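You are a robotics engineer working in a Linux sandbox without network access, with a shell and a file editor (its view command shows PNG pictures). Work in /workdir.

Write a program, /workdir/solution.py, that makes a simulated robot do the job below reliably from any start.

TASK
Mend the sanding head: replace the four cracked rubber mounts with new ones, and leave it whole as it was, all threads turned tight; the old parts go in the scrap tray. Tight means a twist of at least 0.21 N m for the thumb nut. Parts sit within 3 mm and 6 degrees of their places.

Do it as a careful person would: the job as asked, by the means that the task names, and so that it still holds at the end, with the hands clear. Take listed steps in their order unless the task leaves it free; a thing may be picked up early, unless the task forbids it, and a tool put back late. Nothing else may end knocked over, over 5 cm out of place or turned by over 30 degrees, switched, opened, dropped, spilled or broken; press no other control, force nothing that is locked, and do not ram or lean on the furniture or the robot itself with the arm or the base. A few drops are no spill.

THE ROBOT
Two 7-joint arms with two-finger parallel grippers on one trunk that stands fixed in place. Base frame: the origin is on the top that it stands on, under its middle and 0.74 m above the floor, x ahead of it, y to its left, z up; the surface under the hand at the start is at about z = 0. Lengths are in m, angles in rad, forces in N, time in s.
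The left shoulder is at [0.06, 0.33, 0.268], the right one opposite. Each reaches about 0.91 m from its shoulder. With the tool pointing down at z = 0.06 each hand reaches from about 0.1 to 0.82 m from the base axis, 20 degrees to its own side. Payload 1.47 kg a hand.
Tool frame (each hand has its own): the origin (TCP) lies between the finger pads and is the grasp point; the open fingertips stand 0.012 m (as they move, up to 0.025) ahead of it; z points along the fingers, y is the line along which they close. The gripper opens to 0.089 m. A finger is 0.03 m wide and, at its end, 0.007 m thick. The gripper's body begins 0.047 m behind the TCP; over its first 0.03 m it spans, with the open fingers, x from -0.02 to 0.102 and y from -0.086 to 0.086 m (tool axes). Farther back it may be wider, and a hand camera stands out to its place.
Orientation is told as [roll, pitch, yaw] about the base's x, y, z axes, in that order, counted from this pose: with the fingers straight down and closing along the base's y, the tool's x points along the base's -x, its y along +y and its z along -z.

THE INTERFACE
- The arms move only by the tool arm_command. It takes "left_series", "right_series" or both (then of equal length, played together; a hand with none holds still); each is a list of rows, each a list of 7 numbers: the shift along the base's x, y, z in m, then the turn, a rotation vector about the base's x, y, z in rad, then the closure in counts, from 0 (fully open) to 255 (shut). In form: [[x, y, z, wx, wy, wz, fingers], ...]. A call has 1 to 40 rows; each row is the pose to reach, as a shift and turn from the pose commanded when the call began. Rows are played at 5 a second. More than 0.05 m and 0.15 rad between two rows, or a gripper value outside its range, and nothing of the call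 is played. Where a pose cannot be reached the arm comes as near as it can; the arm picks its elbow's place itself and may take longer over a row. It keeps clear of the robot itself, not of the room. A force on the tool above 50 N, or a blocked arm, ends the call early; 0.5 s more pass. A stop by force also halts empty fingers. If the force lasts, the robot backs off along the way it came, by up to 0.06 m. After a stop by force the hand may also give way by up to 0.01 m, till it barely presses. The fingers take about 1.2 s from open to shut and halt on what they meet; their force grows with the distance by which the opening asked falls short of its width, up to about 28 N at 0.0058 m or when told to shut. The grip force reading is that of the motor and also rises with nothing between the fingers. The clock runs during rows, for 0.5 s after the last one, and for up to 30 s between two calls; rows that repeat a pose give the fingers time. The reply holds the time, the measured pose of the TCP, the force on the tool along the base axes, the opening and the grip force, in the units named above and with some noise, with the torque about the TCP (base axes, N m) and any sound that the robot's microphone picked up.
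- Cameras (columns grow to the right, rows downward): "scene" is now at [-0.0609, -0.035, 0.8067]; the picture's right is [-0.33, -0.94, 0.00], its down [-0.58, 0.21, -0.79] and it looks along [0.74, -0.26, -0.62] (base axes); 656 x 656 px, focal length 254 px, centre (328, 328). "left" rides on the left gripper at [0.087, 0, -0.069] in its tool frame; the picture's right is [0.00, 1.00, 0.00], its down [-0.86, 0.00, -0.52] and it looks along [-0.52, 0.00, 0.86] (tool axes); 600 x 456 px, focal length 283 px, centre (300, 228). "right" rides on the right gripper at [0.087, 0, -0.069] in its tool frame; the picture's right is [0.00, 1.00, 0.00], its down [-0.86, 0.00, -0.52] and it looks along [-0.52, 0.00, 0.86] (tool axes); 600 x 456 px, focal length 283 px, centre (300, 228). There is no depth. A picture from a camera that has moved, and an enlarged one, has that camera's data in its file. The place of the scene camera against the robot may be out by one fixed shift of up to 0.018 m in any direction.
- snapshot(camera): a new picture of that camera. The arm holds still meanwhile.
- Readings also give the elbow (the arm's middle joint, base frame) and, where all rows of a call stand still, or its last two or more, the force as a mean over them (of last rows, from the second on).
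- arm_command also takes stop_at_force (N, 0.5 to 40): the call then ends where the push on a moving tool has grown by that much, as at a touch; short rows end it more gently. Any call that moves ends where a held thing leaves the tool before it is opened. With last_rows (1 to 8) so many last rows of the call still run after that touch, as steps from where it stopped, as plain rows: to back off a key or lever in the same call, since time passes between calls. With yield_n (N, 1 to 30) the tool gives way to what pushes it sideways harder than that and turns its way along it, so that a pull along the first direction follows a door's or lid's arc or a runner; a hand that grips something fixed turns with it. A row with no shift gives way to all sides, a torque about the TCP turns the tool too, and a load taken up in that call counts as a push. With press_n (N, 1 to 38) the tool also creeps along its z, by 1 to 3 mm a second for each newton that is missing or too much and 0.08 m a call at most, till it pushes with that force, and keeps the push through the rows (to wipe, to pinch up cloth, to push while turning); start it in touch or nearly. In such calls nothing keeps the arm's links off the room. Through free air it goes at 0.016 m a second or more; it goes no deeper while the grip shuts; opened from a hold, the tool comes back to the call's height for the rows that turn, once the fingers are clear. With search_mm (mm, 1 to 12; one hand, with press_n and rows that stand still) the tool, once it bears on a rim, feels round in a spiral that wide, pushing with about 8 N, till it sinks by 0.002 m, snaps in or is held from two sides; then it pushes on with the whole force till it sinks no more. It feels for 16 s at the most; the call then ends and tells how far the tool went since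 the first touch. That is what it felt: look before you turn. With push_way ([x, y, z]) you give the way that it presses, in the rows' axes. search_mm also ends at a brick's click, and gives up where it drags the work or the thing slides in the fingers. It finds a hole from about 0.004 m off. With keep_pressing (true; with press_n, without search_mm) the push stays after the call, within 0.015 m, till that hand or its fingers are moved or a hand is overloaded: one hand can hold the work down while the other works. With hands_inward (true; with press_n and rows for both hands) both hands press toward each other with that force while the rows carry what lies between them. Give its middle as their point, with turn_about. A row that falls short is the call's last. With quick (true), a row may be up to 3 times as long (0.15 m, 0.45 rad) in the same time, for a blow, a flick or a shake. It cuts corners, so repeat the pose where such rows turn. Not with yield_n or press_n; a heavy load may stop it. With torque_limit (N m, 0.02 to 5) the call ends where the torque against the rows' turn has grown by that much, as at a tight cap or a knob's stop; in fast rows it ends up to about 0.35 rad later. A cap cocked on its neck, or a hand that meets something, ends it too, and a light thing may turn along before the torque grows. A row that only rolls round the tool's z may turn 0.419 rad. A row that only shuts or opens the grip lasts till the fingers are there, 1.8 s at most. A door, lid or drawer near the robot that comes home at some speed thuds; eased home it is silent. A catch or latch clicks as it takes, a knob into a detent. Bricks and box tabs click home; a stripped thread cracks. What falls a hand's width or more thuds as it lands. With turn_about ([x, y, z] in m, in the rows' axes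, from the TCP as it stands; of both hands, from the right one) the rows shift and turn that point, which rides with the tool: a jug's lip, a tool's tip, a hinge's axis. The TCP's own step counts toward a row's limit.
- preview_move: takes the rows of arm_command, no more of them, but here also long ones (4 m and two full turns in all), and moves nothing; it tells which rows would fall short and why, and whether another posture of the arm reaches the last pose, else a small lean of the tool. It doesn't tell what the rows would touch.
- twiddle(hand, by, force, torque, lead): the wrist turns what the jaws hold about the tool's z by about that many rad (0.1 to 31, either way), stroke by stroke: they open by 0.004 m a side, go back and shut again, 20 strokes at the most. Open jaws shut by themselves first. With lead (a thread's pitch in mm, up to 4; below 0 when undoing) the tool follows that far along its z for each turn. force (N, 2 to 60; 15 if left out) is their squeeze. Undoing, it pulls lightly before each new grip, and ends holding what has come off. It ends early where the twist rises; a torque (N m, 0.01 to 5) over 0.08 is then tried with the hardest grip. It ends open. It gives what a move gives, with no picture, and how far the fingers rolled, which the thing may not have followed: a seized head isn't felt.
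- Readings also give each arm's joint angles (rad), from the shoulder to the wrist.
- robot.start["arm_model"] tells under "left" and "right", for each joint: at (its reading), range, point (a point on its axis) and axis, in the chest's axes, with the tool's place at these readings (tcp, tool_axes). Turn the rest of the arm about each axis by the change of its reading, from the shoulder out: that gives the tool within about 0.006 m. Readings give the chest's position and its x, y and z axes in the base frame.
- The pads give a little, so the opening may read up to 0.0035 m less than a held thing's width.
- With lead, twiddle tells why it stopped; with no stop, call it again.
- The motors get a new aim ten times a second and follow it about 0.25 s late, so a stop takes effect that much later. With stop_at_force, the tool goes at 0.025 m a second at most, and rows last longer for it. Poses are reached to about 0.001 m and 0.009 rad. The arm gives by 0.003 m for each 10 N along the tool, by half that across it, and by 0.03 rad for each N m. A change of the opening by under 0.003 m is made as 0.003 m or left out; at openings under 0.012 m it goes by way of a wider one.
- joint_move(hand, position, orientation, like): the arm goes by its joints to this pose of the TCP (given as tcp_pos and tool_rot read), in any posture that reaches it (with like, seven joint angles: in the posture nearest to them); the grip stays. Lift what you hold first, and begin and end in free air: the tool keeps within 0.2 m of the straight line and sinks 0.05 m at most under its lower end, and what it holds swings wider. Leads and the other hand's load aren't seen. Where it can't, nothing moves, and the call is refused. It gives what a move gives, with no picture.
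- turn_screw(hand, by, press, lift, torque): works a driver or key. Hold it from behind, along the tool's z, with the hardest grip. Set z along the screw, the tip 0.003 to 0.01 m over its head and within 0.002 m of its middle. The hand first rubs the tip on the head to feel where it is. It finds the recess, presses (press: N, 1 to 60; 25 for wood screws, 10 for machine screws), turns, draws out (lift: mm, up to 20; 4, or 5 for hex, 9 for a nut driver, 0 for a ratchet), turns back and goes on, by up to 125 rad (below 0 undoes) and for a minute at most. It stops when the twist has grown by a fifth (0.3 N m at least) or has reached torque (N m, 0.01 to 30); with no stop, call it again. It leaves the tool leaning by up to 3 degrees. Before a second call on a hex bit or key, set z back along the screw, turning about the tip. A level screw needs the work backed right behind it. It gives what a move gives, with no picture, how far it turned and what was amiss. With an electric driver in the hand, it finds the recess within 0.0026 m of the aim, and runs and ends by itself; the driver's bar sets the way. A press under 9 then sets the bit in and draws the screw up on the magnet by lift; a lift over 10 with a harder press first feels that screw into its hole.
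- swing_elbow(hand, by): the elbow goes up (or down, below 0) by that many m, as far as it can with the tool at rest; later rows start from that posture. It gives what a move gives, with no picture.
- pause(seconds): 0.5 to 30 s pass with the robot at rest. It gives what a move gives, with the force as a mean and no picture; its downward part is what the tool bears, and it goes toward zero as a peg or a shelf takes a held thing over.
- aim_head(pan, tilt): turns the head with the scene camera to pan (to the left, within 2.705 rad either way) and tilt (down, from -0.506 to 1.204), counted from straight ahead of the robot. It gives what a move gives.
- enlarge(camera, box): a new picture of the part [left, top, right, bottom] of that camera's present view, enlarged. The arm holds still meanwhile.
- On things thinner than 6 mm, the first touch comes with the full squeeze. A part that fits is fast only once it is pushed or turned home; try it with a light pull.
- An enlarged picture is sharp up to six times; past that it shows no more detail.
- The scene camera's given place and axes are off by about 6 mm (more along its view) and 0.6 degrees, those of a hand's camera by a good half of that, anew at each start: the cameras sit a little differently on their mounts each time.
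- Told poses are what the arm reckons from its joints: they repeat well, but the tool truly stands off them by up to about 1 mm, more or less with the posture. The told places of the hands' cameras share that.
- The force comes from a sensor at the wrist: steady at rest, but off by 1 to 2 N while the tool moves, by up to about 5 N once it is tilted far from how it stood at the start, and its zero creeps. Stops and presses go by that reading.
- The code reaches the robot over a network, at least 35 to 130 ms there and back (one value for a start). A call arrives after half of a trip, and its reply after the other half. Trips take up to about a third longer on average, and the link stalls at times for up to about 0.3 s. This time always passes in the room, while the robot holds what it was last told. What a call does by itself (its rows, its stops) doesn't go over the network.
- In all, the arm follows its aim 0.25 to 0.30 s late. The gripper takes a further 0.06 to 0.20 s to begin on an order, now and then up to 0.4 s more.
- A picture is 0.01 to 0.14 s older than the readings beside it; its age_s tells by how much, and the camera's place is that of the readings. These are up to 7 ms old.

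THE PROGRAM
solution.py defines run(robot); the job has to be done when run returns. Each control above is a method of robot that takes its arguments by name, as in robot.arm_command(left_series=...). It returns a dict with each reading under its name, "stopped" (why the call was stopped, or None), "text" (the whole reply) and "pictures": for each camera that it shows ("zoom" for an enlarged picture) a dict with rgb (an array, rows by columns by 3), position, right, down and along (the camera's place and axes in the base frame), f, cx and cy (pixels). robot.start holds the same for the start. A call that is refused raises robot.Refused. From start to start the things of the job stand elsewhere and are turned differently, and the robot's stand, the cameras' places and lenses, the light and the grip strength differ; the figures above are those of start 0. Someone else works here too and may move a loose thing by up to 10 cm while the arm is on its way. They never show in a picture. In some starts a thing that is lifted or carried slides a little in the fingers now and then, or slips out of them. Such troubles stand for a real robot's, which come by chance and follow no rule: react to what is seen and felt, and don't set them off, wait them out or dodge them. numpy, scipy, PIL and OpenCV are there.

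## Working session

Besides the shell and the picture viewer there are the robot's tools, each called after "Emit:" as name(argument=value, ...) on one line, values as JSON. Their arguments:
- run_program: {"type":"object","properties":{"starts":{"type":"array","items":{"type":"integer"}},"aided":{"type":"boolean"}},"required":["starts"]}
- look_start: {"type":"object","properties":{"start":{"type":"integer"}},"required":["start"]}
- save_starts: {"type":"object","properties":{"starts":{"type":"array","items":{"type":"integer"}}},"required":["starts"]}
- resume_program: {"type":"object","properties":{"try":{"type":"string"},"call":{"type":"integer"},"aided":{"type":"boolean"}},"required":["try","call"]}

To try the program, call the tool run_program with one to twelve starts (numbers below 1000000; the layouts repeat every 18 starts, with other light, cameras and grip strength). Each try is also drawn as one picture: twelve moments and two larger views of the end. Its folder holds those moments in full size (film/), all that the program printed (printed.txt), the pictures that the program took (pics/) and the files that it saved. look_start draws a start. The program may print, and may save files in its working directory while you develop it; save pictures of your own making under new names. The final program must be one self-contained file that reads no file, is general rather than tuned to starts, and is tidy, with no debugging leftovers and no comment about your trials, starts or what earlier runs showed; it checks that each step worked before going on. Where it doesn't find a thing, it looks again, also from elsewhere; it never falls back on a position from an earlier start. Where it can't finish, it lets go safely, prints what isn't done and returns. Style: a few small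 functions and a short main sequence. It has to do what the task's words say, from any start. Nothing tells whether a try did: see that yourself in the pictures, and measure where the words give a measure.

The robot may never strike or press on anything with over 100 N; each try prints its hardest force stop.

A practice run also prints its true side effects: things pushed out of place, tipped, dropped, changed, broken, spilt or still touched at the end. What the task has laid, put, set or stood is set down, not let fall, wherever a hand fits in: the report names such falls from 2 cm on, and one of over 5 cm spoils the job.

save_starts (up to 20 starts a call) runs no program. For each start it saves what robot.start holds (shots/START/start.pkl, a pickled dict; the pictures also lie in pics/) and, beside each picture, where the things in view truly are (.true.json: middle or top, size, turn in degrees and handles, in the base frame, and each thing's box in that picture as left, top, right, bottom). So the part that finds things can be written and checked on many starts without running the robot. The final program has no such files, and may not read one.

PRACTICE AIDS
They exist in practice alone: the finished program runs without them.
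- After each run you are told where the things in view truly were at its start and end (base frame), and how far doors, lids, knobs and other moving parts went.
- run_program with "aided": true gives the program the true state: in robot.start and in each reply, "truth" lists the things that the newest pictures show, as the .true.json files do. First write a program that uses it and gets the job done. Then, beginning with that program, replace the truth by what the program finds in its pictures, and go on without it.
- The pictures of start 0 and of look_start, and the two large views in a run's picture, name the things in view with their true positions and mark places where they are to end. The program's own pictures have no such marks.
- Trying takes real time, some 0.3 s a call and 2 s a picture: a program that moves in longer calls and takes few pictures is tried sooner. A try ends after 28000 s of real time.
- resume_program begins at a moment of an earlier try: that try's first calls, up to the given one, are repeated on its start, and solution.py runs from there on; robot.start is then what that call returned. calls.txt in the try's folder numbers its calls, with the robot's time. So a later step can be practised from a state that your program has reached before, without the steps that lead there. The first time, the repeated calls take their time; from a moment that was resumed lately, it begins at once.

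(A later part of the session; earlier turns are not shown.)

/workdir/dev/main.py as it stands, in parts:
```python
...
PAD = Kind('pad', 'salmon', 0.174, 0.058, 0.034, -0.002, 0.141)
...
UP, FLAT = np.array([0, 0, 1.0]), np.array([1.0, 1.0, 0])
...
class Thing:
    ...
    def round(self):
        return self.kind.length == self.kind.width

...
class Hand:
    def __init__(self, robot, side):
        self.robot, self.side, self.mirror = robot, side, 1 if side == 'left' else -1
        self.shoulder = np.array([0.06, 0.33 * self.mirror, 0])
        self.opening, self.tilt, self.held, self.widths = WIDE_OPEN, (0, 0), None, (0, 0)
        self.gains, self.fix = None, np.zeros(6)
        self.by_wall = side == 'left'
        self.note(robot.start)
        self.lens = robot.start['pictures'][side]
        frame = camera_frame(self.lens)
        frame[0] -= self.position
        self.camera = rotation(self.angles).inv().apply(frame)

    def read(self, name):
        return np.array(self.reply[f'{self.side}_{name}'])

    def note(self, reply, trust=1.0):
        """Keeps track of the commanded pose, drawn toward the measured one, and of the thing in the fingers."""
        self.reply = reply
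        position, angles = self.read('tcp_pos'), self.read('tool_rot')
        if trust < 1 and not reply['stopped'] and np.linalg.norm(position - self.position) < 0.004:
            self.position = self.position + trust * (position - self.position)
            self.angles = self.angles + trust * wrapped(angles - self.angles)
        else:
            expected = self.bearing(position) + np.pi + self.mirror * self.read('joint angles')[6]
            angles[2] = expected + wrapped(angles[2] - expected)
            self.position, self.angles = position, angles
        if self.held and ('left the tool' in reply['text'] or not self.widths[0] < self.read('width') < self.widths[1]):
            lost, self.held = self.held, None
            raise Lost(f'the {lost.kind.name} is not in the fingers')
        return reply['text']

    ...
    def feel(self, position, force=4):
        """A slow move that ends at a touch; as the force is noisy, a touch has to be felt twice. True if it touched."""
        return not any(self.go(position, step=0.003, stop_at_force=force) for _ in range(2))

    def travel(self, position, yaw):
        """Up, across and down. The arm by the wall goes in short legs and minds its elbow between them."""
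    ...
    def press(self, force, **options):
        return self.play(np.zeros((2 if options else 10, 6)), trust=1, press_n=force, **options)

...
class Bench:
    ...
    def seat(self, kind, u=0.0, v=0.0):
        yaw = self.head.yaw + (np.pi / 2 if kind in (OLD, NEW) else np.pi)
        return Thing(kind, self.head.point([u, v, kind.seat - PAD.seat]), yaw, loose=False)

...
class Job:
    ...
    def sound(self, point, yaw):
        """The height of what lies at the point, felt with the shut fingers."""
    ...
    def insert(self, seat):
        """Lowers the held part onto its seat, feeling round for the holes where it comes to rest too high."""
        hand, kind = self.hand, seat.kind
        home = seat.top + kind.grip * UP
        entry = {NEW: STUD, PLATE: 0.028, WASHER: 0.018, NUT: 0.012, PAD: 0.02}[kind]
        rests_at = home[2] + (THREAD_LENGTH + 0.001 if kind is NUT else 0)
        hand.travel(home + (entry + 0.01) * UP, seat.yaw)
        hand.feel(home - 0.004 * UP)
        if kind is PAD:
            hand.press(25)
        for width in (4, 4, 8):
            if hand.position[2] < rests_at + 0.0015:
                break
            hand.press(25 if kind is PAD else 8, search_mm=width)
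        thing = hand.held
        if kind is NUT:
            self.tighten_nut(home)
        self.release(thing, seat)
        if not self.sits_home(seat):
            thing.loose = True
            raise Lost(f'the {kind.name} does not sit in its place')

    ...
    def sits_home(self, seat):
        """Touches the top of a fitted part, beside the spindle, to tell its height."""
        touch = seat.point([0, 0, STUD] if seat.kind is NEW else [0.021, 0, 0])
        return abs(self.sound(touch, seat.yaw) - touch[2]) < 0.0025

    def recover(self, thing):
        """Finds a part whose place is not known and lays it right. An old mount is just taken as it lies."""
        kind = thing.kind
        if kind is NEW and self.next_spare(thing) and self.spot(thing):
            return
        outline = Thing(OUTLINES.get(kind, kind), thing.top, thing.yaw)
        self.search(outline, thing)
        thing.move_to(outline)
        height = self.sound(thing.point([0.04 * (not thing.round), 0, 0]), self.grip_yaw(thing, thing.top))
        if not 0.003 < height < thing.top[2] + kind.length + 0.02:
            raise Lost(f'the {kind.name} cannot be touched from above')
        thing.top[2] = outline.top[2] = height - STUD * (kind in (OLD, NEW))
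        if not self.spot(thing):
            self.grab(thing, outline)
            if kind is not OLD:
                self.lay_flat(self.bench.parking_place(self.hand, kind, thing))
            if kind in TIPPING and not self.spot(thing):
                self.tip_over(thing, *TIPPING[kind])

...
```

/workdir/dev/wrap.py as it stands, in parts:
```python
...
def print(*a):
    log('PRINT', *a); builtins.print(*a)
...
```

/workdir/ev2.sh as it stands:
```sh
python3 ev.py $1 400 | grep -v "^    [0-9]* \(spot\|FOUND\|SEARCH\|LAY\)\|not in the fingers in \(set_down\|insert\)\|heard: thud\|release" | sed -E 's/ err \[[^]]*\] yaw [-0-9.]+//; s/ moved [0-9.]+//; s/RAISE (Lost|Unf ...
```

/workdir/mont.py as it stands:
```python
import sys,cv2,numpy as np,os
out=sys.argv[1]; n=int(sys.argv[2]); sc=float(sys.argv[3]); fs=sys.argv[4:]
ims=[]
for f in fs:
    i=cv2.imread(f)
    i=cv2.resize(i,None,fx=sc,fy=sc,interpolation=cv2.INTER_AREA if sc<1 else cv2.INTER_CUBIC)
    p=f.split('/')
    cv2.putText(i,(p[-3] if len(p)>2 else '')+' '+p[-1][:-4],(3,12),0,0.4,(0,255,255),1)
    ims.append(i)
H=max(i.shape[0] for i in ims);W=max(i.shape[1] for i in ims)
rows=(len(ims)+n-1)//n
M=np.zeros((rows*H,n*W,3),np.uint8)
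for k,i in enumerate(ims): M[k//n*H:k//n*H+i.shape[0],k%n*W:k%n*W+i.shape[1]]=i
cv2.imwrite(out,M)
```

View /tmp/m1.png

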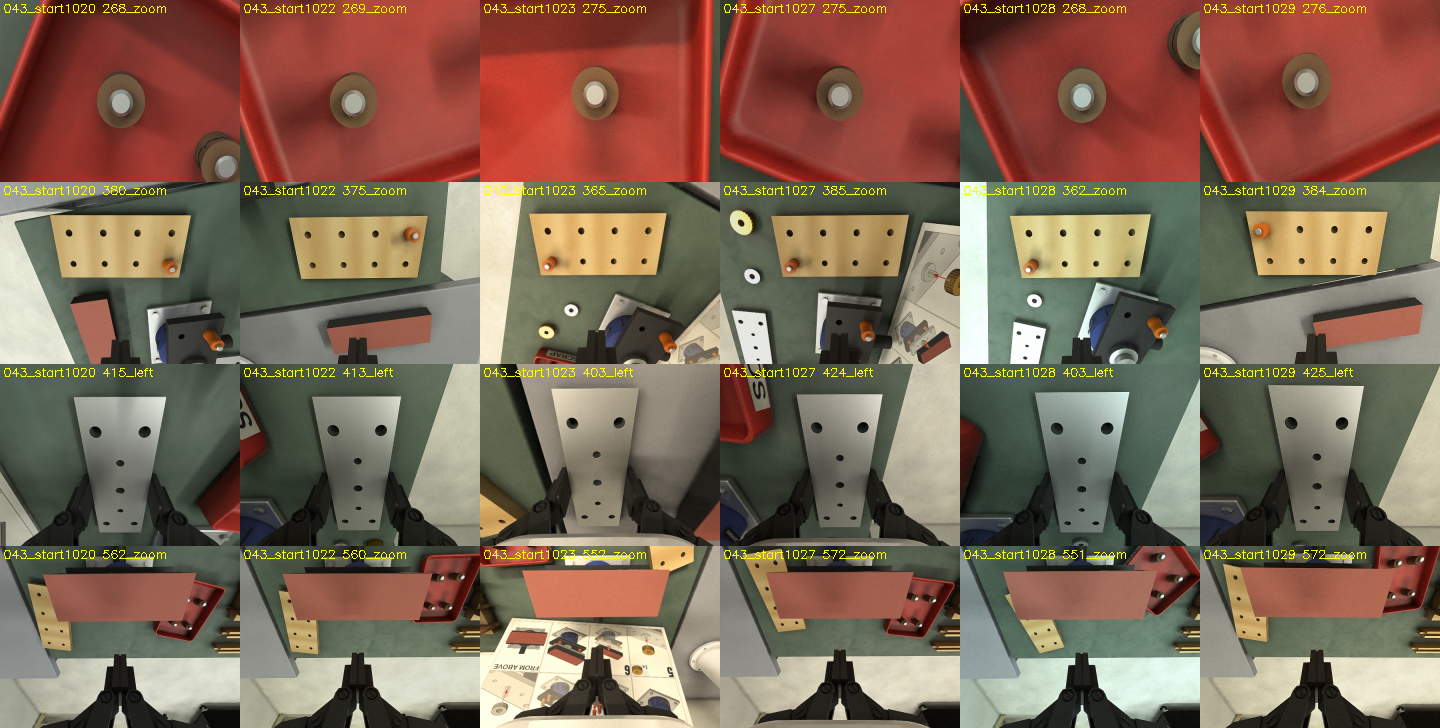

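View /tmp/m2.png

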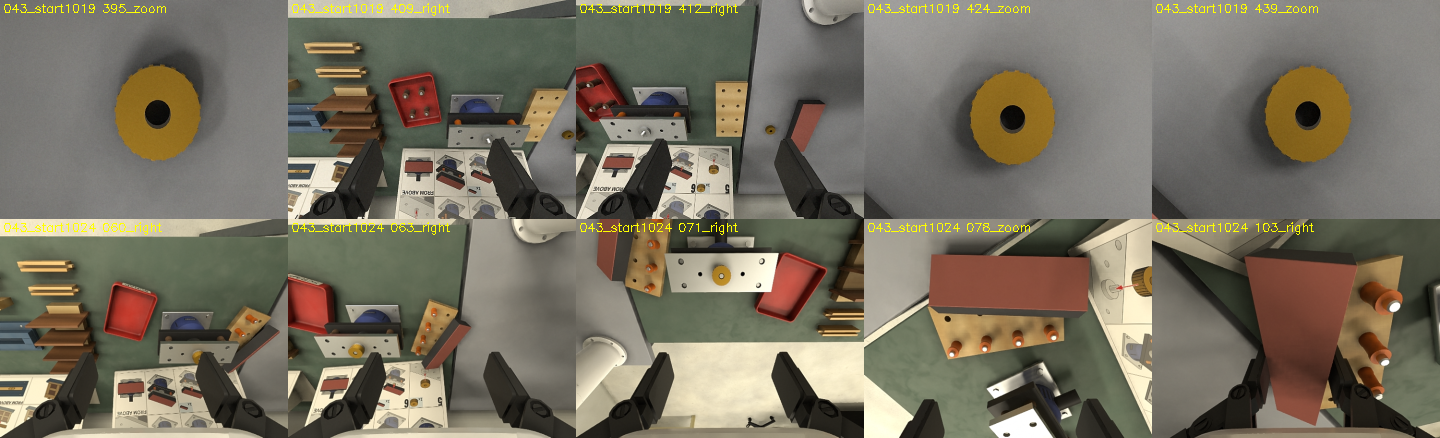

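```bash
cd /workdir; sed -n 352,392p runs/043_start1019/calls.txt | tr '\n' ';'; echo; echo; sed -n 30,49p runs/043_start1024/calls.txt | tr '\n' ';'; echo; echo; tail -32 runs/043_start1024/calls.txt | tr '\n' ';'; echo; echo; tail -32 runs/043_start1026/calls.txt | tr '\n' ';'; echo; cat dev/wrap.py; cat build.sh; grep -il "click" runs/*/printed.txt | wc -l; ls runs/*/printed.txt | wc -l
```

```text
352 772.8 s arm_command;353 773.8 s arm_command;354 778.8 s arm_command;355 779.7 s arm_command;356 780.8 s pause;357 780.9 s enlarge;358 782.0 s swing_elbow;359 787.1 s arm_command;360 787.9 s arm_command;361 789.5 s arm_command;362 795.8 s arm_command;363 797.9 s arm_command;364 799.3 s arm_command;365 801.0 s arm_command;366 802.8 s arm_command;367 804.5 s arm_command;368 807.8 s arm_command;369 808.9 s pause;370 809.0 s snapshot;371 811.6 s arm_command;372 812.7 s pause;373 812.8 s snapshot;374 815.9 s arm_command;375 817.0 s pause;376 817.2 s snapshot;377 820.3 s arm_command;378 821.5 s pause;379 821.6 s snapshot;380 824.7 s arm_command;381 825.8 s pause;382 825.9 s snapshot;383 829.5 s arm_command;384 830.6 s pause;385 830.7 s enlarge;386 831.6 s arm_command;387 833.6 s arm_command;388 836.7 s arm_command;389 841.7 s arm_command;390 846.8 s arm_command;391 849.4 s arm_command;392 850.4 s arm_command;

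30 42.0 s arm_command;31 43.1 s pause;32 43.1 s enlarge;33 45.9 s arm_command;34 46.9 s pause;35 47.0 s enlarge;36 50.1 s arm_command;37 51.1 s arm_command;38 52.2 s arm_command;39 55.4 s arm_command;40 57.5 s arm_command;41 58.9 s arm_command;42 59.9 s arm_command;43 62.2 s arm_command;44 64.2 s arm_command;45 65.2 s arm_command;46 66.2 s arm_command;47 70.7 s arm_command;48 71.8 s pause;49 71.8 s snapshot;

450 1050.7 s arm_command;451 1051.8 s pause;452 1051.8 s enlarge;453 1054.9 s arm_command;454 1056.8 s arm_command;455 1062.2 s arm_command;456 1065.4 s arm_command;457 1067.2 s arm_command;458 1068.2 s pause;459 1068.2 s snapshot;460 1069.5 s arm_command;461 1071.1 s arm_command;462 1074.1 s arm_command;463 1075.5 s arm_command;464 1077.0 s arm_command;465 1078.1 s arm_command;466 1080.7 s arm_command;467 1094.3 s arm_command;468 1095.7 s arm_command;469 1096.7 s arm_command;470 1097.4 s arm_command;471 1099.4 s arm_command;472 1100.2 s arm_command;473 1102.7 s arm_command;474 1103.7 s arm_command;475 1104.5 s arm_command;476 1107.5 s arm_command;477 1108.5 s pause;478 1108.5 s enlarge;479 1110.6 s arm_command;480 1112.6 s arm_command;481 1113.4 s arm_command;

408 988.2 s arm_command;409 989.3 s pause;410 989.4 s enlarge;411 992.5 s arm_command;412 994.5 s arm_command;413 999.9 s arm_command;414 1003.1 s arm_command;415 1004.9 s arm_command;416 1006.0 s pause;417 1006.1 s snapshot;418 1007.3 s arm_command;419 1008.9 s arm_command;420 1010.5 s arm_command;421 1012.0 s arm_command;422 1015.2 s arm_command;423 1016.4 s arm_command;424 1019.0 s arm_command;425 1020.8 s arm_command;426 1021.8 s arm_command;427 1022.8 s arm_command;428 1024.8 s arm_command;429 1025.6 s arm_command;430 1028.3 s arm_command;431 1029.3 s arm_command;432 1030.2 s arm_command;433 1033.2 s arm_command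;434 1034.2 s pause;435 1034.3 s enlarge;436 1039.4 s arm_command;437 1040.2 s arm_command;438 1042.2 s arm_command;439 1043.0 s arm_command;

# ======== development wrapper
import builtins, pickle, traceback, time as _time
np.set_printoptions(precision=4, suppress=True, linewidth=200)
LOG = open('log.txt', 'w')
TRUTH, DEV = {}, {}
def log(*a):
    builtins.print(*a, file=LOG, flush=True)
def print(*a):
    log('PRINT', *a); builtins.print(*a)
def _short(t):
    return f"{t['name'][:9]} {t['centre']} y{t['yaw']} t{t['tilt']}"
class Cap(BaseException):
    pass
class Spy:
    def __init__(s, robot):
        s._r = robot; s.start = robot.start; s.Refused = robot.Refused; s.n = 0; s.seen = set(); s.last = None; s.pics = []; s.t0 = _time.time(); s.tries = 0
    def __getattr__(s, name):
        f = getattr(s._r, name)
        def call(**kw):
            s.tries += 1
            if s.tries > 1600 or _time.time() - s.t0 > 3000: raise Cap
            try: r = f(**kw)
            except s.Refused as e:
                log('REFUSED', name, e); raise
            s.n += 1
            if name == "preview_move": log(f"  {s.n} preview", r["text"][:150].replace("\n", " ")); return r
            side = next((k[:-7] for k in kw if k.endswith('_series')), kw.get('hand', DEV['job'].hand.side if name == 'pause' else None))
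            opts = {k: v for k, v in kw.items() if not k.endswith('_series') and k not in ('hand', 'like', 'position', 'orientation', 'seconds')}
            if side:
                extra = [l[:170] for l in r['text'].split('\n') if not l.startswith(('time', 'left_', 'right_', 'chest', 'head pan', 'hardest press', 'stops so far')) and 'joints allow' not in l]
                g = lambda k: np.array(r[side + '_' + k]); s.last = {k: r[side + '_' + k] for k in ('tcp_pos', 'tool_rot', 'width')}
                log(f"  {s.n} {name[:7]} t={r['time']} p={g('tcp_pos')} r={g('tool_rot')} F={g('ft_force')} w={g('width')} q={g('joint angles').round(2)}", opts or '', extra or '')
                if name == 'twiddle' and 'keys' not in DEV: DEV['keys'] = 1; log('      T keys', list(r))
            else:
                log(f"  {s.n} {name}")
                h = DEV['job'].hand
                s.pics.append(dict(n=s.n, arm=s.last, truth=r.get('truth'), fix=h.fix.copy(), held=h.held.kind.name if h.held else None))
            if r.get('truth') is not None:
                TRUTH['now'] = [t for t in r['truth'] if 'centre' in t and any(k in t['name'] for k in ('pad', 'nut', 'washer', 'mount', 'tray', 'block')) and 'walnut' not in t['name']]
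                new = [_short(t) for t in TRUTH['now'] if _short(t) not in s.seen]
                s.seen.update(new)
                if new: log('      T', '; '.join(new))
            return r
        return call
NAMES = {'pad': 'sanding pad', 'plate': 'pad plate', 'washer': 'washer', 'nut': 'nut', 'old mount': 'cracked', 'lying mount': 'mount', 'mount': 'mount', 'new mount': 'new rubber', 'tray': 'tray', 'block': 'block'}
def _err(thing):
    c = [t for t in TRUTH.get('now', []) if NAMES[thing.kind.name] in t['name']]
    if not c: return 'no truth'
    t = min(c, key=lambda t: np.linalg.norm(np.array(t['centre'][:2]) - thing.top[:2]))
    return f"err {((thing.top[:2] - t['centre'][:2]) * 1e3).round(1)} yaw {np.degrees(wrapped(thing.yaw - np.radians(t['yaw']), np.pi / 2)) * (not thing.round):.1f} tilt {t['tilt']}"
def _hook(owner, name, before=None, after=None):
    f = owner[name] if isinstance(owner, dict) else getattr(owner, name)
    def g(*a, **k):
        memo = before(*a, **k) if before else None
        try: r = f(*a, **k)
        except Unfinished as e:
            if not getattr(e, 'told', 0): e.told = 1; log('RAISE', type(e).__name__, e, 'in', name)
            raise
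        if after: after(r, memo, *a, **k)
        return r
    g.__name__ = name
    if isinstance(owner, dict): owner[name] = g
    else: setattr(owner, name, g)
G = globals()
_hook(Job, '__init__', before=lambda s, robot: DEV.update(job=s))
_hook(G, 'match', after=lambda r, m, *a, **k: DEV.update(score=r[1]))
_hook(G, 'fit', after=lambda r, m, *a, **k: DEV.update(share=r))
_hook(G, 'find_head', after=lambda r, m, hand, guess: log('head', r[0].top, round(np.degrees(r[0].yaw), 2), _err(r[0]), 'share %.2f' % DEV['share'], 'fix', hand.fix, 'guess off %.3f' % apart(guess.top, r[0].top)))
_hook(Job, 'spot', before=lambda s, t, *a: t.top.copy(), after=lambda r, m, s, t, *a: log('spot' if r else 'NOSPOT', t.kind.name, 'score %.2f share %.2f' % (DEV['score'], DEV['share']), _err(t), 'moved %.1f' % (1e3 * apart(m, t.top))))
_hook(Job, 'search', before=lambda s, t, *a: log('SEARCH', t.kind.name), after=lambda r, m, s, t, *a: log('FOUND', t.kind.name, t.top, _err(t)))
_hook(Job, 'grab', before=lambda s, t, o: log('GRAB', t.kind.name, o.top), after=lambda r, m, s, *a: log('grabbed', s.hand.read('width')))
_hook(Job, 'lay_flat', before=lambda s, p: log('LAY', p.kind.name, p.top))
_hook(Job, 'tip_over', before=lambda s, t, *a: log('TIP', t.kind.name, t.top), after=lambda *a: log('tipped'))

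_hook(Job, 'find_spares', after=lambda r, m, s: log('spares', len(s.spare_mounts)))
_hook(Job, 'pick', before=lambda s, t: log('pick', t.kind.name))
_hook(Job, 'insert', before=lambda s, t: log('insert', t.kind.name))
_hook(Job, 'set_down', before=lambda s, t, *a: log('set_down', t.kind.name))
_hook(Job, 'transfer')
_hook(G, 'fit', after=lambda r, m, views, t, *a, **k: DEV.update(fitted=t))
_hook(Job, 'check_grip', after=lambda r, m, s, t: log('grip', t.kind.name, 'score %.2f share %.2f' % (DEV['score'], DEV['share']), _err(DEV['fitted']), 'off %.1f' % (1e3 * apart(DEV['fitted'].top, s.hand.position))))
_hook(Job, 'release', before=lambda s, t, p: log('release', p.kind.name, 'dz %.1f' % (1e3 * (s.hand.position[2] - p.top[2] - p.kind.grip))))
_hook(Job, 'sits_home', after=lambda r, m, s, seat: log('home' if r else 'NOTHOME', seat.kind.name, 'dz %.1f' % (1e3 * (s.hand.position[2] - seat.top[2] - FINGERTIP - STUD * (seat.kind.name == 'new mount')))))
_hook(Bench, 'parking_place', after=lambda r, m, s, hand, kind, *a, **k: (log('park', kind.name, s.head.local(r.top)[:2], round(np.degrees(r.yaw - s.head.yaw)), 'r %.2f' % apart(r.top, hand.shoulder)), dev_map(s, r)))
def dev_map(bench, extra):
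    im = np.dstack([bench.grey * 120, bench.green * 160 + bench.grey * 80, bench.grey * 120]).astype('u1')
    bench.things.append(extra); c = bench.obstacles(); bench.things.pop(); i = np.round(bench.head.local(c)[:, :2] / bench.STEP).astype(int) + np.array(im.shape[:2]) // 2
    ok = (i >= 0).all(1) & (i < im.shape[:2]).all(1); im[i[ok, 0], i[ok, 1]] = np.c_[255 - np.minimum(c[ok, 2], .27) * 900, 0 * c[ok, 2], 255 + 0 * c[ok, 2]]
    cv2.imwrite('map.png', cv2.resize(im.transpose(1, 0, 2)[::-1], None, fx=2, fy=2, interpolation=0))
#EXTRA
_run = run
def run(robot):
    spy = DEV['spy'] = Spy(robot)
    try: _run(spy); spy.snapshot(camera=DEV['job'].hand.side)
    except (Exception, Cap): log('CRASH', traceback.format_exc()); builtins.print(traceback.format_exc()[-300:])
    j = DEV['job']
    pickle.dump(dict(pics=spy.pics, head=(j.bench.head.top, j.bench.head.yaw) if j.bench else None, gains=j.hand.gains, fix=j.hand.fix, camera=j.hand.camera), open('dev.pkl', 'wb'))
    log('END calls', spy.n, 'real', round(_time.time() - spy.t0))
#!/bin/bash
# build.sh [extra.py]
cd /workdir; python3 - "$1" <<'P'
import sys
w=open('dev/wrap.py').read()
if sys.argv[1]: w=w.replace('#EXTRA',open(sys.argv[1]).read())
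s=open('dev/main.py').read()+w
compile(s,'solution.py','exec'); open('solution.py','w').write(s)
P
0
182
```

```bash
cd /workdir; grep -ih "click\|sound" runs/*/printed.txt | cut -c1-260 | sed 's/[-0-9.]\+/N/g' | sort | uniq -c | sort -rn | head -20; echo; tail -30 runs/036_start*/printed.txt | cut -c1-220 | head -60
```

```text
tail: option used in invalid context -- 3
```

```bash
cd /workdir; ls runs/*/log.txt | wc -l; grep -il "click" runs/*/log.txt | wc -l; grep -ih "click\|microphone\|sound" runs/*/log.txt | sed 's/.*\] //' | sed 's/[-0-9.]\+/N/g' | cut -c1-200 | sort | uniq -c | sort -rn | head -20; echo; f=$(ls runs/03[0-6]*/log.txt | tail -1); echo $f; grep -A22 "insert pad" $f | cut -c1-330; echo; grep -h "^home pad\|NOTHOME pad" runs/*/log.txt | sort | uniq -c | sort -k5 -n
```

```text
136
0

runs/036_start70/log.txt
insert pad
  475 arm_com t=1047.9 p=[ 0.5054 -0.4132  0.1903] r=[ 0.003 -0.002  2.356] F=[-0.2  0.8  0.4] w=0.0493 q=[-0.03 -0.01 -0.16  2.17 -0.    0.99  0.6 ]  
      T sanding p [0.505, -0.413, 0.175] y-45.0 t1
  476 arm_com t=1050.3 p=[ 0.5057 -0.4143  0.1695] r=[ 0.003 -0.004  2.354] F=[0.  0.8 0.4] w=0.058 q=[-0.03  0.02 -0.16  2.19  0.    0.93  0.6 ]  
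      T sanding p [0.506, -0.414, 0.155] y-45.0 t0
  477 arm_com t=1053.3 p=[ 0.5065 -0.4143  0.1397] r=[ 0.    -0.002  2.355] F=[-0.9  0.7  1.5] w=0.058 q=[-0.03  0.07 -0.16  2.23  0.02  0.84  0.59] {'stop_at_force': 4} ["stopped in row 12 (right hand): the force on the tool changed by as much as was asked; the commanded pose now lies on the row's line, as far along as the tool
      T sanding p [0.506, -0.414, 0.126] y-45.0 t0
  478 arm_com t=1054.5 p=[ 0.506  -0.4142  0.1394] r=[-0.005  0.002  2.357] F=[-0.2  0.4  1.1] w=0.058 q=[-0.03  0.06 -0.16  2.24  0.02  0.84  0.58] {'stop_at_force': 4} ["stopped in row 2 (right hand): the force on the tool changed by as much as was asked; the commanded pose now lies on the row's line, as far along as the tool 
      T sanding p [0.506, -0.414, 0.125] y-45.0 t0
  479 arm_com t=1057.1 p=[ 0.5059 -0.4143  0.1381] r=[-0.005  0.002  2.357] F=[-11.3   3.2  24.6] w=0.058 q=[-0.03  0.07 -0.16  2.24  0.02  0.83  0.58] {'press_n': 25} ['heard: snap']
release pad dz -0.9
  480 arm_com t=1059.0 p=[ 0.5058 -0.4143  0.1381] r=[-0.005  0.002  2.357] F=[0.1 0.5 0.9] w=0.0845 q=[-0.03  0.06 -0.16  2.24  0.02  0.83  0.58]  
  481 arm_com t=1060.0 p=[ 0.5056 -0.4142  0.1558] r=[0.004 0.004 2.356] F=[-0.2  1.1  0.7] w=0.0845 q=[-0.03  0.04 -0.16  2.22  0.    0.88  0.6 ]  
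  482 arm_com t=1060.8 p=[ 0.5058 -0.4147  0.1863] r=[ 0.005 -0.005  2.356] F=[-0.1  0.8  0.7] w=0.084 q=[-0.03 -0.   -0.16  2.17 -0.    0.98  0.6 ]  
  483 arm_com t=1062.8 p=[ 0.5061 -0.4149  0.1863] r=[ 0.007 -0.005  2.356] F=[0.  0.8 0.9] w=0.0 q=[-0.03  0.   -0.16  2.16 -0.    0.98  0.6 ]  
  484 arm_com t=1063.6 p=[ 0.4906 -0.3999  0.1898] r=[ 0.005 -0.003  2.354] F=[0.  1.  0.5] w=0.0 q=[-0.02 -0.06 -0.14  2.22 -0.01  0.99  0.64]  
  485 arm_com t=1064.4 p=[ 0.4907 -0.3993  0.1861] r=[-0.005  0.002  2.355] F=[0.  0.9 0.7] w=0.0 q=[-0.02 -0.06 -0.14  2.24 -0.01  0.96  0.63]  
  486 arm_com t=1066.9 p=[ 0.4908 -0.3993  0.1654] r=[-0.004  0.     2.356] F=[-0.5  0.7  1.4] w=0.0 q=[-0.02 -0.04 -0.14  2.27 -0.    0.9   0.63] {'stop_at_force': 4} ["stopped in row 10 (right hand): the force on the tool changed by as much as was asked; the commanded pose now lies on the row's line, as far along as the tool g
  487 arm_com t=1067.9 p=[ 0.4909 -0.3994  0.1654] r=[-0.005  0.002  2.355] F=[-0.2  0.7  1.2] w=0.0 q=[-0.02 -0.04 -0.14  2.27 -0.    0.9   0.63] {'stop_at_force': 4} ["stopped in row 2 (right hand): the force on the tool changed by as much as was asked; the commanded pose now lies on the row's line, as far along as the tool go
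home pad dz -0.6
  488 arm_com t=1068.9 p=[ 0.4911 -0.3986  0.2295] r=[ 0.005 -0.005  2.356] F=[-0.2  1.1  1. ] w=0.0 q=[-0.02 -0.1  -0.14  2.15 -0.02  1.1   0.64]  
  489 snapshot
END calls 489 real 686

      2 home pad dz -1.1
      2 home pad dz -1.0
      3 home pad dz -0.9
      8 home pad dz -0.8
     11 home pad dz -0.7
     11 home pad dz -0.6
      4 home pad dz -0.5
      3 home pad dz -0.4
      3 home pad dz -0.3
      4 home pad dz -0.2
      2 home pad dz 0.0
```

```bash
cd /workdir; python3 - <<'E'
import glob,re
n=0
for f in sorted(glob.glob('runs/*/log.txt')):
    t=open(f).read()
    for m in re.finditer(r'insert pad\n(.*?)(?:\n(?:NOT)?(?:home|HOME) pad dz (\S+)|\Z)',t,re.S):
        b=m.group(1); n+=1
        snap='snap' in b
        srch='search_mm' in b
        if not snap or srch: print(f,'snap',snap,'search',srch,m.group(2))
print(n)
import collections
c=collections.Counter()
for f in glob.glob('runs/*/log.txt'):
    last=''
    for l in open(f):
        if l.startswith(('insert','pick','set_down')): last=l.strip()
        for h in re.findall(r"heard: [a-z ,]+",l): c[last,h]+=1
for k,v in c.most_common(): print(v,k)
E
cat > solution.py <<'E'
import numpy as np
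def show(n, r):
    print(n, r['time'], r['right_tcp_pos'], r['right_tool_rot'], r['right_ft_force'], r['right_ft_torque'], r['right_width'], [l for l in r['text'].split('\n') if not l.startswith(('time','left_','right_','chest','head pan'))])
    for t in r.get('truth') or []:
        if t['name'] in ('sanding pad', 'pad plate'): print('   ', t)
def run(robot):
    show('start', robot.start)
    row = [0,0,0,0,0,0,255]
    show('press', robot.arm_command(right_series=[row]*10, press_n=25))
    show('search', robot.arm_command(right_series=[row]*2, press_n=25, search_mm=4))
    show('press', robot.arm_command(right_series=[row]*10, press_n=25))
    show('press', robot.arm_command(right_series=[row]*10, press_n=35))
E
```

```text
runs/018_start18/log.txt snap True search True -0.8
runs/018_start22/log.txt snap True search True -0.3
runs/018_start23/log.txt snap True search True -0.5
runs/020_start53/log.txt snap True search True -0.9
54
113 ('pick pad', 'heard: pop')
53 ('insert pad', 'heard: snap')
15 ('', 'heard: pop')
8 ('set_down nut', 'heard: thud')
7 ('set_down pad', 'heard: thud')
6 ('set_down plate', 'heard: thud')
5 ('insert nut', 'heard: thud')
4 ('pick pad', 'heard: thud')
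4 ('pick old mount', 'heard: thud')
3 ('set_down old mount', 'heard: thud')
3 ('insert plate', 'heard: thud')
3 ('pick new mount', 'heard: thud')
3 ('pick plate', 'heard: thud')
3 ('', 'heard: thud')
2 ('insert pad short 0.00520000000000001', 'heard: snap')
2 ('insert new mount', 'heard: thud')
2 ('insert pad', 'heard: thud')
1 ('pick pad', 'heard: thud, thud, thud')
1 ('set_down nut', 'heard: thud, thud, thud, thud')
1 ('insert nut', 'heard: thud, thud')
1 ('pick plate', 'heard: thud, thud, thud, thud')
1 ('set_down nut', 'heard: thud, thud')
1 ('pick old mount', 'heard: thud, thud, thud, thud')
1 ('pick nut', 'heard: thud')
1 ('insert pad short 0.0005000000000000282', 'heard: snap')
```

Emit:
resume_program(try="043_start1024", call=465, aided=true)

```text
start 1024: the program ran to its end; ended at 1099 s after 4 calls; force stops 0; side effects: platen is still touched; orbit pad is still touched; picture: runs/044_start1024/film.png
truly, at the start (base frame, m): new rubber mount middle [0.359, -0.329, 0.028], turned -65.0 degrees; new rubber mount middle [0.4, -0.31, 0.028], turned -65.0 degrees; new rubber mount middle [0.441, -0.291, 0.028], turned -65.0 degrees; new rubber mount middle [0.481, -0.272, 0.028], turned -65.0 degrees; pad plate middle [0.506, -0.414, 0.109], turned -45.0 degrees; sanding pad middle [0.506, -0.414, 0.124], turned -45.0 degrees; cracked rubber mount middle [0.449, -0.383, 0.092], turned -45.0 degrees; cracked rubber mount middle [0.537, -0.47, 0.092], turned -45.0 degrees; scrap tray top [0.58, -0.565, 0.004], turned -63.0 degrees; leaflet middle [0.693, -0.237, 0.133], turned -39.0 degrees; scrap tray middle [0.58, -0.565, 0.015], turned -63.0 degrees; spares block middle [0.412, -0.282, 0.008], turned -65.0 degrees
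truly, at the end (base frame, m): new rubber mount middle [0.475, -0.357, 0.092], turned 46.0 degrees; new rubber mount middle [0.537, -0.47, 0.092], turned 30.0 degrees; pad plate middle [0.506, -0.413, 0.109], turned -45.0 degrees; sanding pad middle [0.506, -0.413, 0.125], turned -45.0 degrees; cracked rubber mount middle [0.562, -0.595, 0.022], turned 96.0 degrees; cracked rubber mount middle [0.544, -0.559, 0.022], turned 143.0 degrees; scrap tray top [0.58, -0.565, 0.004], turned -63.0 degrees; spares block middle [0.411, -0.282, 0.008], turned -65.0 degrees; scrap tray middle [0.58, -0.565, 0.015], turned -63.0 degrees; leaflet middle [0.693, -0.237, 0.133], turned -39.0 degrees; walnut panel middle [0.732, -0.647, 0.047], turned -45.0 degrees; walnut panel middle [0.696, -0.682, 0.047], turned -45.0 degrees; panel rack middle [0.75, -0.629, 0.012], turned -45.0 degrees; cross bar middle [0.659, -0.734, 0.015], turned -45.0 degrees; cross bar middle [0.622, -0.771, 0.015], turned -45.0 degrees
): the force on the tool changed by as much as was asked; the commanded pose now lies on the row's line, as far along as the tool got"]
    {'name': 'pad plate', 'centre': [0.506, -0.413, 0.109], 'size': [0.17, 0.058, 0.01], 'yaw': -45.0, 'tilt': 0, 'foot_top_z': [0.104, 0.114]}
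    {'name': 'sanding pad', 'centre': [0.505, -0.413, 0.145], 'size': [0.174, 0.058, 0.034], 'yaw': -45.0, 'tilt': 13, 'foot_top_z': [0.122, 0.169]}
press 1080.7 [0.5061, -0.4144, 0.1446] [-0.005, 0.002, 2.358] [-12.2, 1.6, 23.8] [-0.04, 0.19, 0.07] 0.0624 ["right joints allow a turn about the tool's z of: [2.443, -3.665]"]
    {'name': 'pad plate', 'centre': [0.506, -0.413, 0.109], 'size': [0.17, 0.058, 0.01], 'yaw': -45.0, 'tilt': 0, 'foot_top_z': [0.104, 0.114]}
    {'name': 'sanding pad', 'centre': [0.506, -0.414, 0.13], 'size': [0.174, 0.058, 0.034], 'yaw': -45.0, 'tilt': 13, 'foot_top_z': [0.107, 0.154]}
search 1094.3 [0.5047, -0.4127, 0.135] [-0.009, 0.059, 2.353] [-1.8, 0.7, 2.3] [-0.13, -0.01, 0.03] 0.0581 ["right joints allow a turn about the tool's z of: [2.443, -3.665]", 'the right tool went since the first touch: [-0.0014, 0.0018, -0.0096]', 'stopped in row 2 (right hand): it sank and bears again, or is held from two sides; the commanded pose is now the measured one']
    {'name': 'pad plate', 'centre': [0.506, -0.413, 0.109], 'size': [0.17, 0.058, 0.01], 'yaw': -45.0, 'tilt': 0, 'foot_top_z': [0.104, 0.114]}
    {'name': 'sanding pad', 'centre': [0.505, -0.413, 0.126], 'size': [0.174, 0.058, 0.034], 'yaw': -45.0, 'tilt': 1, 'foot_top_z': [0.108, 0.144]}
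press 1096.9 [0.5057, -0.4128, 0.134] [0.0, 0.054, 2.347] [-11.3, 2.9, 23.6] [-0.19, 0.66, -0.16] 0.0581 ["right joints allow a turn about the tool's z of: [2.443, -3.665]"]
    {'name': 'pad plate', 'centre': [0.506, -0.413, 0.109], 'size': [0.17, 0.058, 0.01], 'yaw': -45.0, 'tilt': 0, 'foot_top_z': [0.104, 0.114]}
    {'name': 'sanding pad', 'centre': [0.506, -0.413, 0.125], 'size': [0.174, 0.058, 0.034], 'yaw': -45.0, 'tilt': 0, 'foot_top_z': [0.108, 0.142]}
press 1099.5 [0.5058, -0.4129, 0.1339] [0.0, 0.056, 2.349] [-16.7, 3.5, 33.2] [-0.2, 0.76, -0.07] 0.0581 ["right joints allow a turn about the tool's z of: [2.443, -3.665]"]
    {'name': 'pad plate', 'centre': [0.506, -0.413, 0.109], 'size': [0.17, 0.058, 0.01], 'yaw': -45.0, 'tilt': 0, 'foot_top_z': [0.104, 0.114]}
    {'name': 'sanding pad', 'centre': [0.506, -0.413, 0.125], 'size': [0.174, 0.058, 0.034], 'yaw': -45.0, 'tilt': 0, 'foot_top_z': [0.108, 0.142]}
```

```bash
cd /workdir; grep -h "T keys" runs/036_start70/log.txt; cat > solution.py <<'E'
import numpy as np
def show(n, r):
    print(n, r['time'], r['right_tcp_pos'], r['right_ft_force'], r['right_width'], [l[:70] for l in r['text'].split('\n') if not l.startswith(('time','left_','right','chest','head pan'))], {k: v for k, v in r.items() if 'hear' in k or 'sound' in k})
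    for t in r.get('truth') or []:
        if t['name'] in ('sanding pad',): print('   ', t['centre'], t['tilt'])
    return r
def run(robot):
    row = [0,0,0,0,0,0,255]
    robot.arm_command(right_series=[row]*10, press_n=25)
    show('search', robot.arm_command(right_series=[row]*2, press_n=25, search_mm=4))
    robot.arm_command(right_series=[[0,0,0,0,0,0,14]])
    show('up', robot.arm_command(right_series=[[0,0,0.015*i,0,0,0,14] for i in (1,2,3,4)]))
    robot.arm_command(right_series=[row])
    show('feel', robot.arm_command(right_series=[[0,0,-0.003*i,0,0,0,255] for i in range(1,15)], stop_at_force=4))
    show('press', robot.arm_command(right_series=[row]*10, press_n=25))
    show('press', robot.arm_command(right_series=[row]*10, press_n=35))
    show('up', robot.arm_command(right_series=[[0,0,0.015*i,0,0,0,255] for i in (1,2,3,4)]))
E
```

```text
      T keys ['stopped', 'text', 'time', 'left_tcp_pos', 'left_tool_rot', 'left_ft_force', 'left_mean force', 'left_ft_torque', 'left_width', 'left_grip_force', 'left_joint angles', 'left_elbow', 'right_tcp_pos', 'right_tool_rot', 'right_ft_force', 'right_mean force', 'right_ft_torque', 'right_width', 'right_grip_force', 'right_joint angles', 'right_elbow', 'chest position', 'chest axes', 'head pan, tilt', 'fingers rolled', 'strokes', 'truth', 'pictures']
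```

Emit:
resume_program(try="043_start1024", call=465, aided=true)

```text
start 1024: the program ran to its end; ended at 1108 s after 9 calls; force stops 0; side effects: none; picture: runs/045_start1024/film.png
truly, at the start (base frame, m): new rubber mount middle [0.359, -0.329, 0.028], turned -65.0 degrees; new rubber mount middle [0.4, -0.31, 0.028], turned -65.0 degrees; new rubber mount middle [0.441, -0.291, 0.028], turned -65.0 degrees; new rubber mount middle [0.481, -0.272, 0.028], turned -65.0 degrees; pad plate middle [0.506, -0.414, 0.109], turned -45.0 degrees; sanding pad middle [0.506, -0.414, 0.124], turned -45.0 degrees; cracked rubber mount middle [0.449, -0.383, 0.092], turned -45.0 degrees; cracked rubber mount middle [0.537, -0.47, 0.092], turned -45.0 degrees; scrap tray top [0.58, -0.565, 0.004], turned -63.0 degrees; leaflet middle [0.693, -0.237, 0.133], turned -39.0 degrees; scrap tray middle [0.58, -0.565, 0.015], turned -63.0 degrees; spares block middle [0.412, -0.282, 0.008], turned -65.0 degrees
truly, at the end (base frame, m): pad plate middle [0.506, -0.413, 0.109], turned -45.0 degrees; sanding pad middle [0.506, -0.413, 0.124], turned -45.0 degrees; cracked rubber mount middle [0.562, -0.595, 0.022], turned 96.0 degrees; cracked rubber mount middle [0.615, -0.568, 0.022], turned -167.0 degrees; cracked rubber mount middle [0.544, -0.559, 0.022], turned 143.0 degrees; scrap tray top [0.58, -0.565, 0.004], turned -63.0 degrees; spares block middle [0.411, -0.282, 0.008], turned -65.0 degrees; scrap tray middle [0.58, -0.565, 0.015], turned -63.0 degrees; leaflet middle [0.693, -0.237, 0.133], turned -39.0 degrees; walnut panel middle [0.732, -0.647, 0.047], turned -45.0 degrees; walnut panel middle [0.696, -0.682, 0.047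], turned -45.0 degrees; panel rack middle [0.75, -0.629, 0.012], turned -45.0 degrees; cross bar middle [0.659, -0.734, 0.015], turned -45.0 degrees; cross bar middle [0.622, -0.771, 0.015], turned -45.0 degrees
search 1094.3 [0.5047, -0.4127, 0.135] [-1.8, 0.7, 2.3] 0.0581 ['the right tool went since the first touch: [-0.0014, 0.0018, -0.0096]', 'stopped in row 2 (right hand): it sank and bears again, or is held fro'] {}
    [0.505, -0.413, 0.126] 1
up 1097.0 [0.5042, -0.4126, 0.1937] [-0.9, 0.7, -0.5] 0.084 [] {}
    [0.506, -0.413, 0.125] 0
feel 1101.9 [0.5052, -0.413, 0.167] [-0.5, 0.8, -0.2] 0.0 ['stopped in row 11 (right hand): the force on the tool changed by as mu'] {}
    [0.506, -0.413, 0.125] 0
press 1104.5 [0.5058, -0.4133, 0.1652] [-12.9, 2.1, 24.6] 0.0 ['heard: snap'] {'heard': 'snap'}
    [0.506, -0.413, 0.124] 0
press 1107.1 [0.5059, -0.4133, 0.165] [-17.7, 2.6, 34.0] 0.0 [] {}
    [0.506, -0.413, 0.124] 0
up 1108.4 [0.5054, -0.4135, 0.2062] [-1.0, 0.9, -0.4] 0.0 [] {}
    [0.506, -0.413, 0.124] 0
```

```bash
cd /workdir; python3 - <<'E'
s=open('dev/main.py').read()
def rep(old,new):
    global s
    assert s.count(old)==1,old
    s=s.replace(old,new)
rep("        self.gains, self.fix = None, np.zeros(6)\n","        self.gains, self.fix, self.heard = None, np.zeros(6), ''\n")
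rep("        self.reply = reply\n","        self.reply, self.heard = reply, self.heard + (reply.get('heard') or '')\n")
rep("""        hand.travel(home + (entry + 0.01) * UP, seat.yaw)
        hand.feel(home - 0.004 * UP)
""","""        hand.travel(home + (entry + 0.01) * UP, seat.yaw)
        hand.heard = ''
        hand.feel(home - 0.004 * UP)
""")
rep("        if not self.sits_home(seat):\n","        if not self.sits_home(seat) or kind is PAD and not self.snaps_in(seat):\n")
rep("""    def recover(self, thing):
""","""    def snaps_in(self, seat):
        \"\"\"Presses the pad down from above unless it has been heard to snap in already.\"\"\"
        if 'snap' not in self.hand.heard:
            self.sound(seat.top, seat.yaw)
            self.hand.press(30)
        return 'snap' in self.hand.heard

    def recover(self, thing):
""")
open('dev/main.py','w').write(s)
E
cp dev/main.py solution.py
python3 - <<'E'
import glob,re,collections,numpy as np
d=collections.defaultdict(list)
for f in sorted(glob.glob('/workdir/runs/*/log.txt')):
    t=open(f).read()
    for m in re.finditer(r'^(home|NOTHOME) (.*?) dz (\S+)',t,re.M):
        d[m.group(2),m.group(1)].append(float(m.group(3)))
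        if m.group(1)=='NOTHOME' or abs(float(m.group(3))+0.5)>1: print(f[14:],m.group(0))
for k,v in d.items(): print(k,len(v),np.percentile(v,[0,5,50,95,100]).round(1))
# tilts of held parts during insertion
for f in sorted(glob.glob('/workdir/runs/0[2-4]*/log.txt')):
    t=open(f).read()
    for m in re.finditer(r'^insert (\w+(?: mount)?)\n(.*?)^(?:home|NOTHOME|RAISE|END|pick)',t,re.M|re.S):
        key={'nut':'nut','pad':'sanding','plate':'pad plate','washer':'washer','new mount':'new rubbe'}[m.group(1)]
        tl=[int(x) for x in re.findall(key+r'[^\];]*\] y\S+ t(\d+)',m.group(2))]
        if tl and max(tl)>4: print(f[14:],m.group(1),max(tl),tl[-1],'search' if 'search_mm' in m.group(2) else '')
E
```

```text
017_start24/log.txt home nut dz 0.8
018_start22/log.txt home new mount dz 0.6
('new mount', 'home') 195 [-1.4 -1.1 -0.7  0.   0.6]
('plate', 'home') 55 [-1.1 -1.1 -0.7  0.   0.3]
('washer', 'home') 55 [-1.3 -1.  -0.7 -0.1  0.3]
('nut', 'home') 50 [-1.5 -1.4 -0.6 -0.2  0.8]
('pad', 'home') 53 [-1.1 -1.  -0.6 -0.2  0. ]
021_start21/log.txt pad 12 0 
022_start0/log.txt pad 7 7 
038_start0/log.txt new mount 90 90 
038_start0/log.txt new mount 180 180 search
038_start0/log.txt new mount 90 90 
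038_start8/log.txt new mount 120 120 
039_start11/log.txt plate 21 21 
039_start9/log.txt nut 90 90 
040_start2/log.txt nut 18 18 
040_start3/log.txt nut 180 90 
040_start4/log.txt plate 19 19 
040_start4/log.txt nut 180 180 
040_start4/log.txt nut 180 180 
```

```bash
cd /workdir; q=runs/043_start1024/pics; python3 mont.py /tmp/m2.png 3 0.75 $q/078_zoom.png $q/094_zoom.png $q/103_right.png $q/498_zoom.png $q/506_right.png $q/525_zoom.png; cat drop.sh; ls dev
```

```text
#!/bin/bash
cd /workdir; cat dev/x_drop.py dev/sc_$1.py > /tmp/x_extra.py; ./build.sh /tmp/x_extra.py
__pycache__
collect.py
ed.py
main.py
main_v1.py
main_v2.py
main_v3.py
main_v4.py
main_v5.py
main_v6.py
main_v7.py
offline.py
offpark.py
offtip.py
old_solution.py
sc_flip.py
sc_hard.py
sc_mount.py
sc_pad.py
shotstat.py
t_col.py
t_guess.py
t_spares.py
t_spot.py
t_wb.py
wrap.py
x1.py
x_drop.py
x_prev.py
x_survey.py
```

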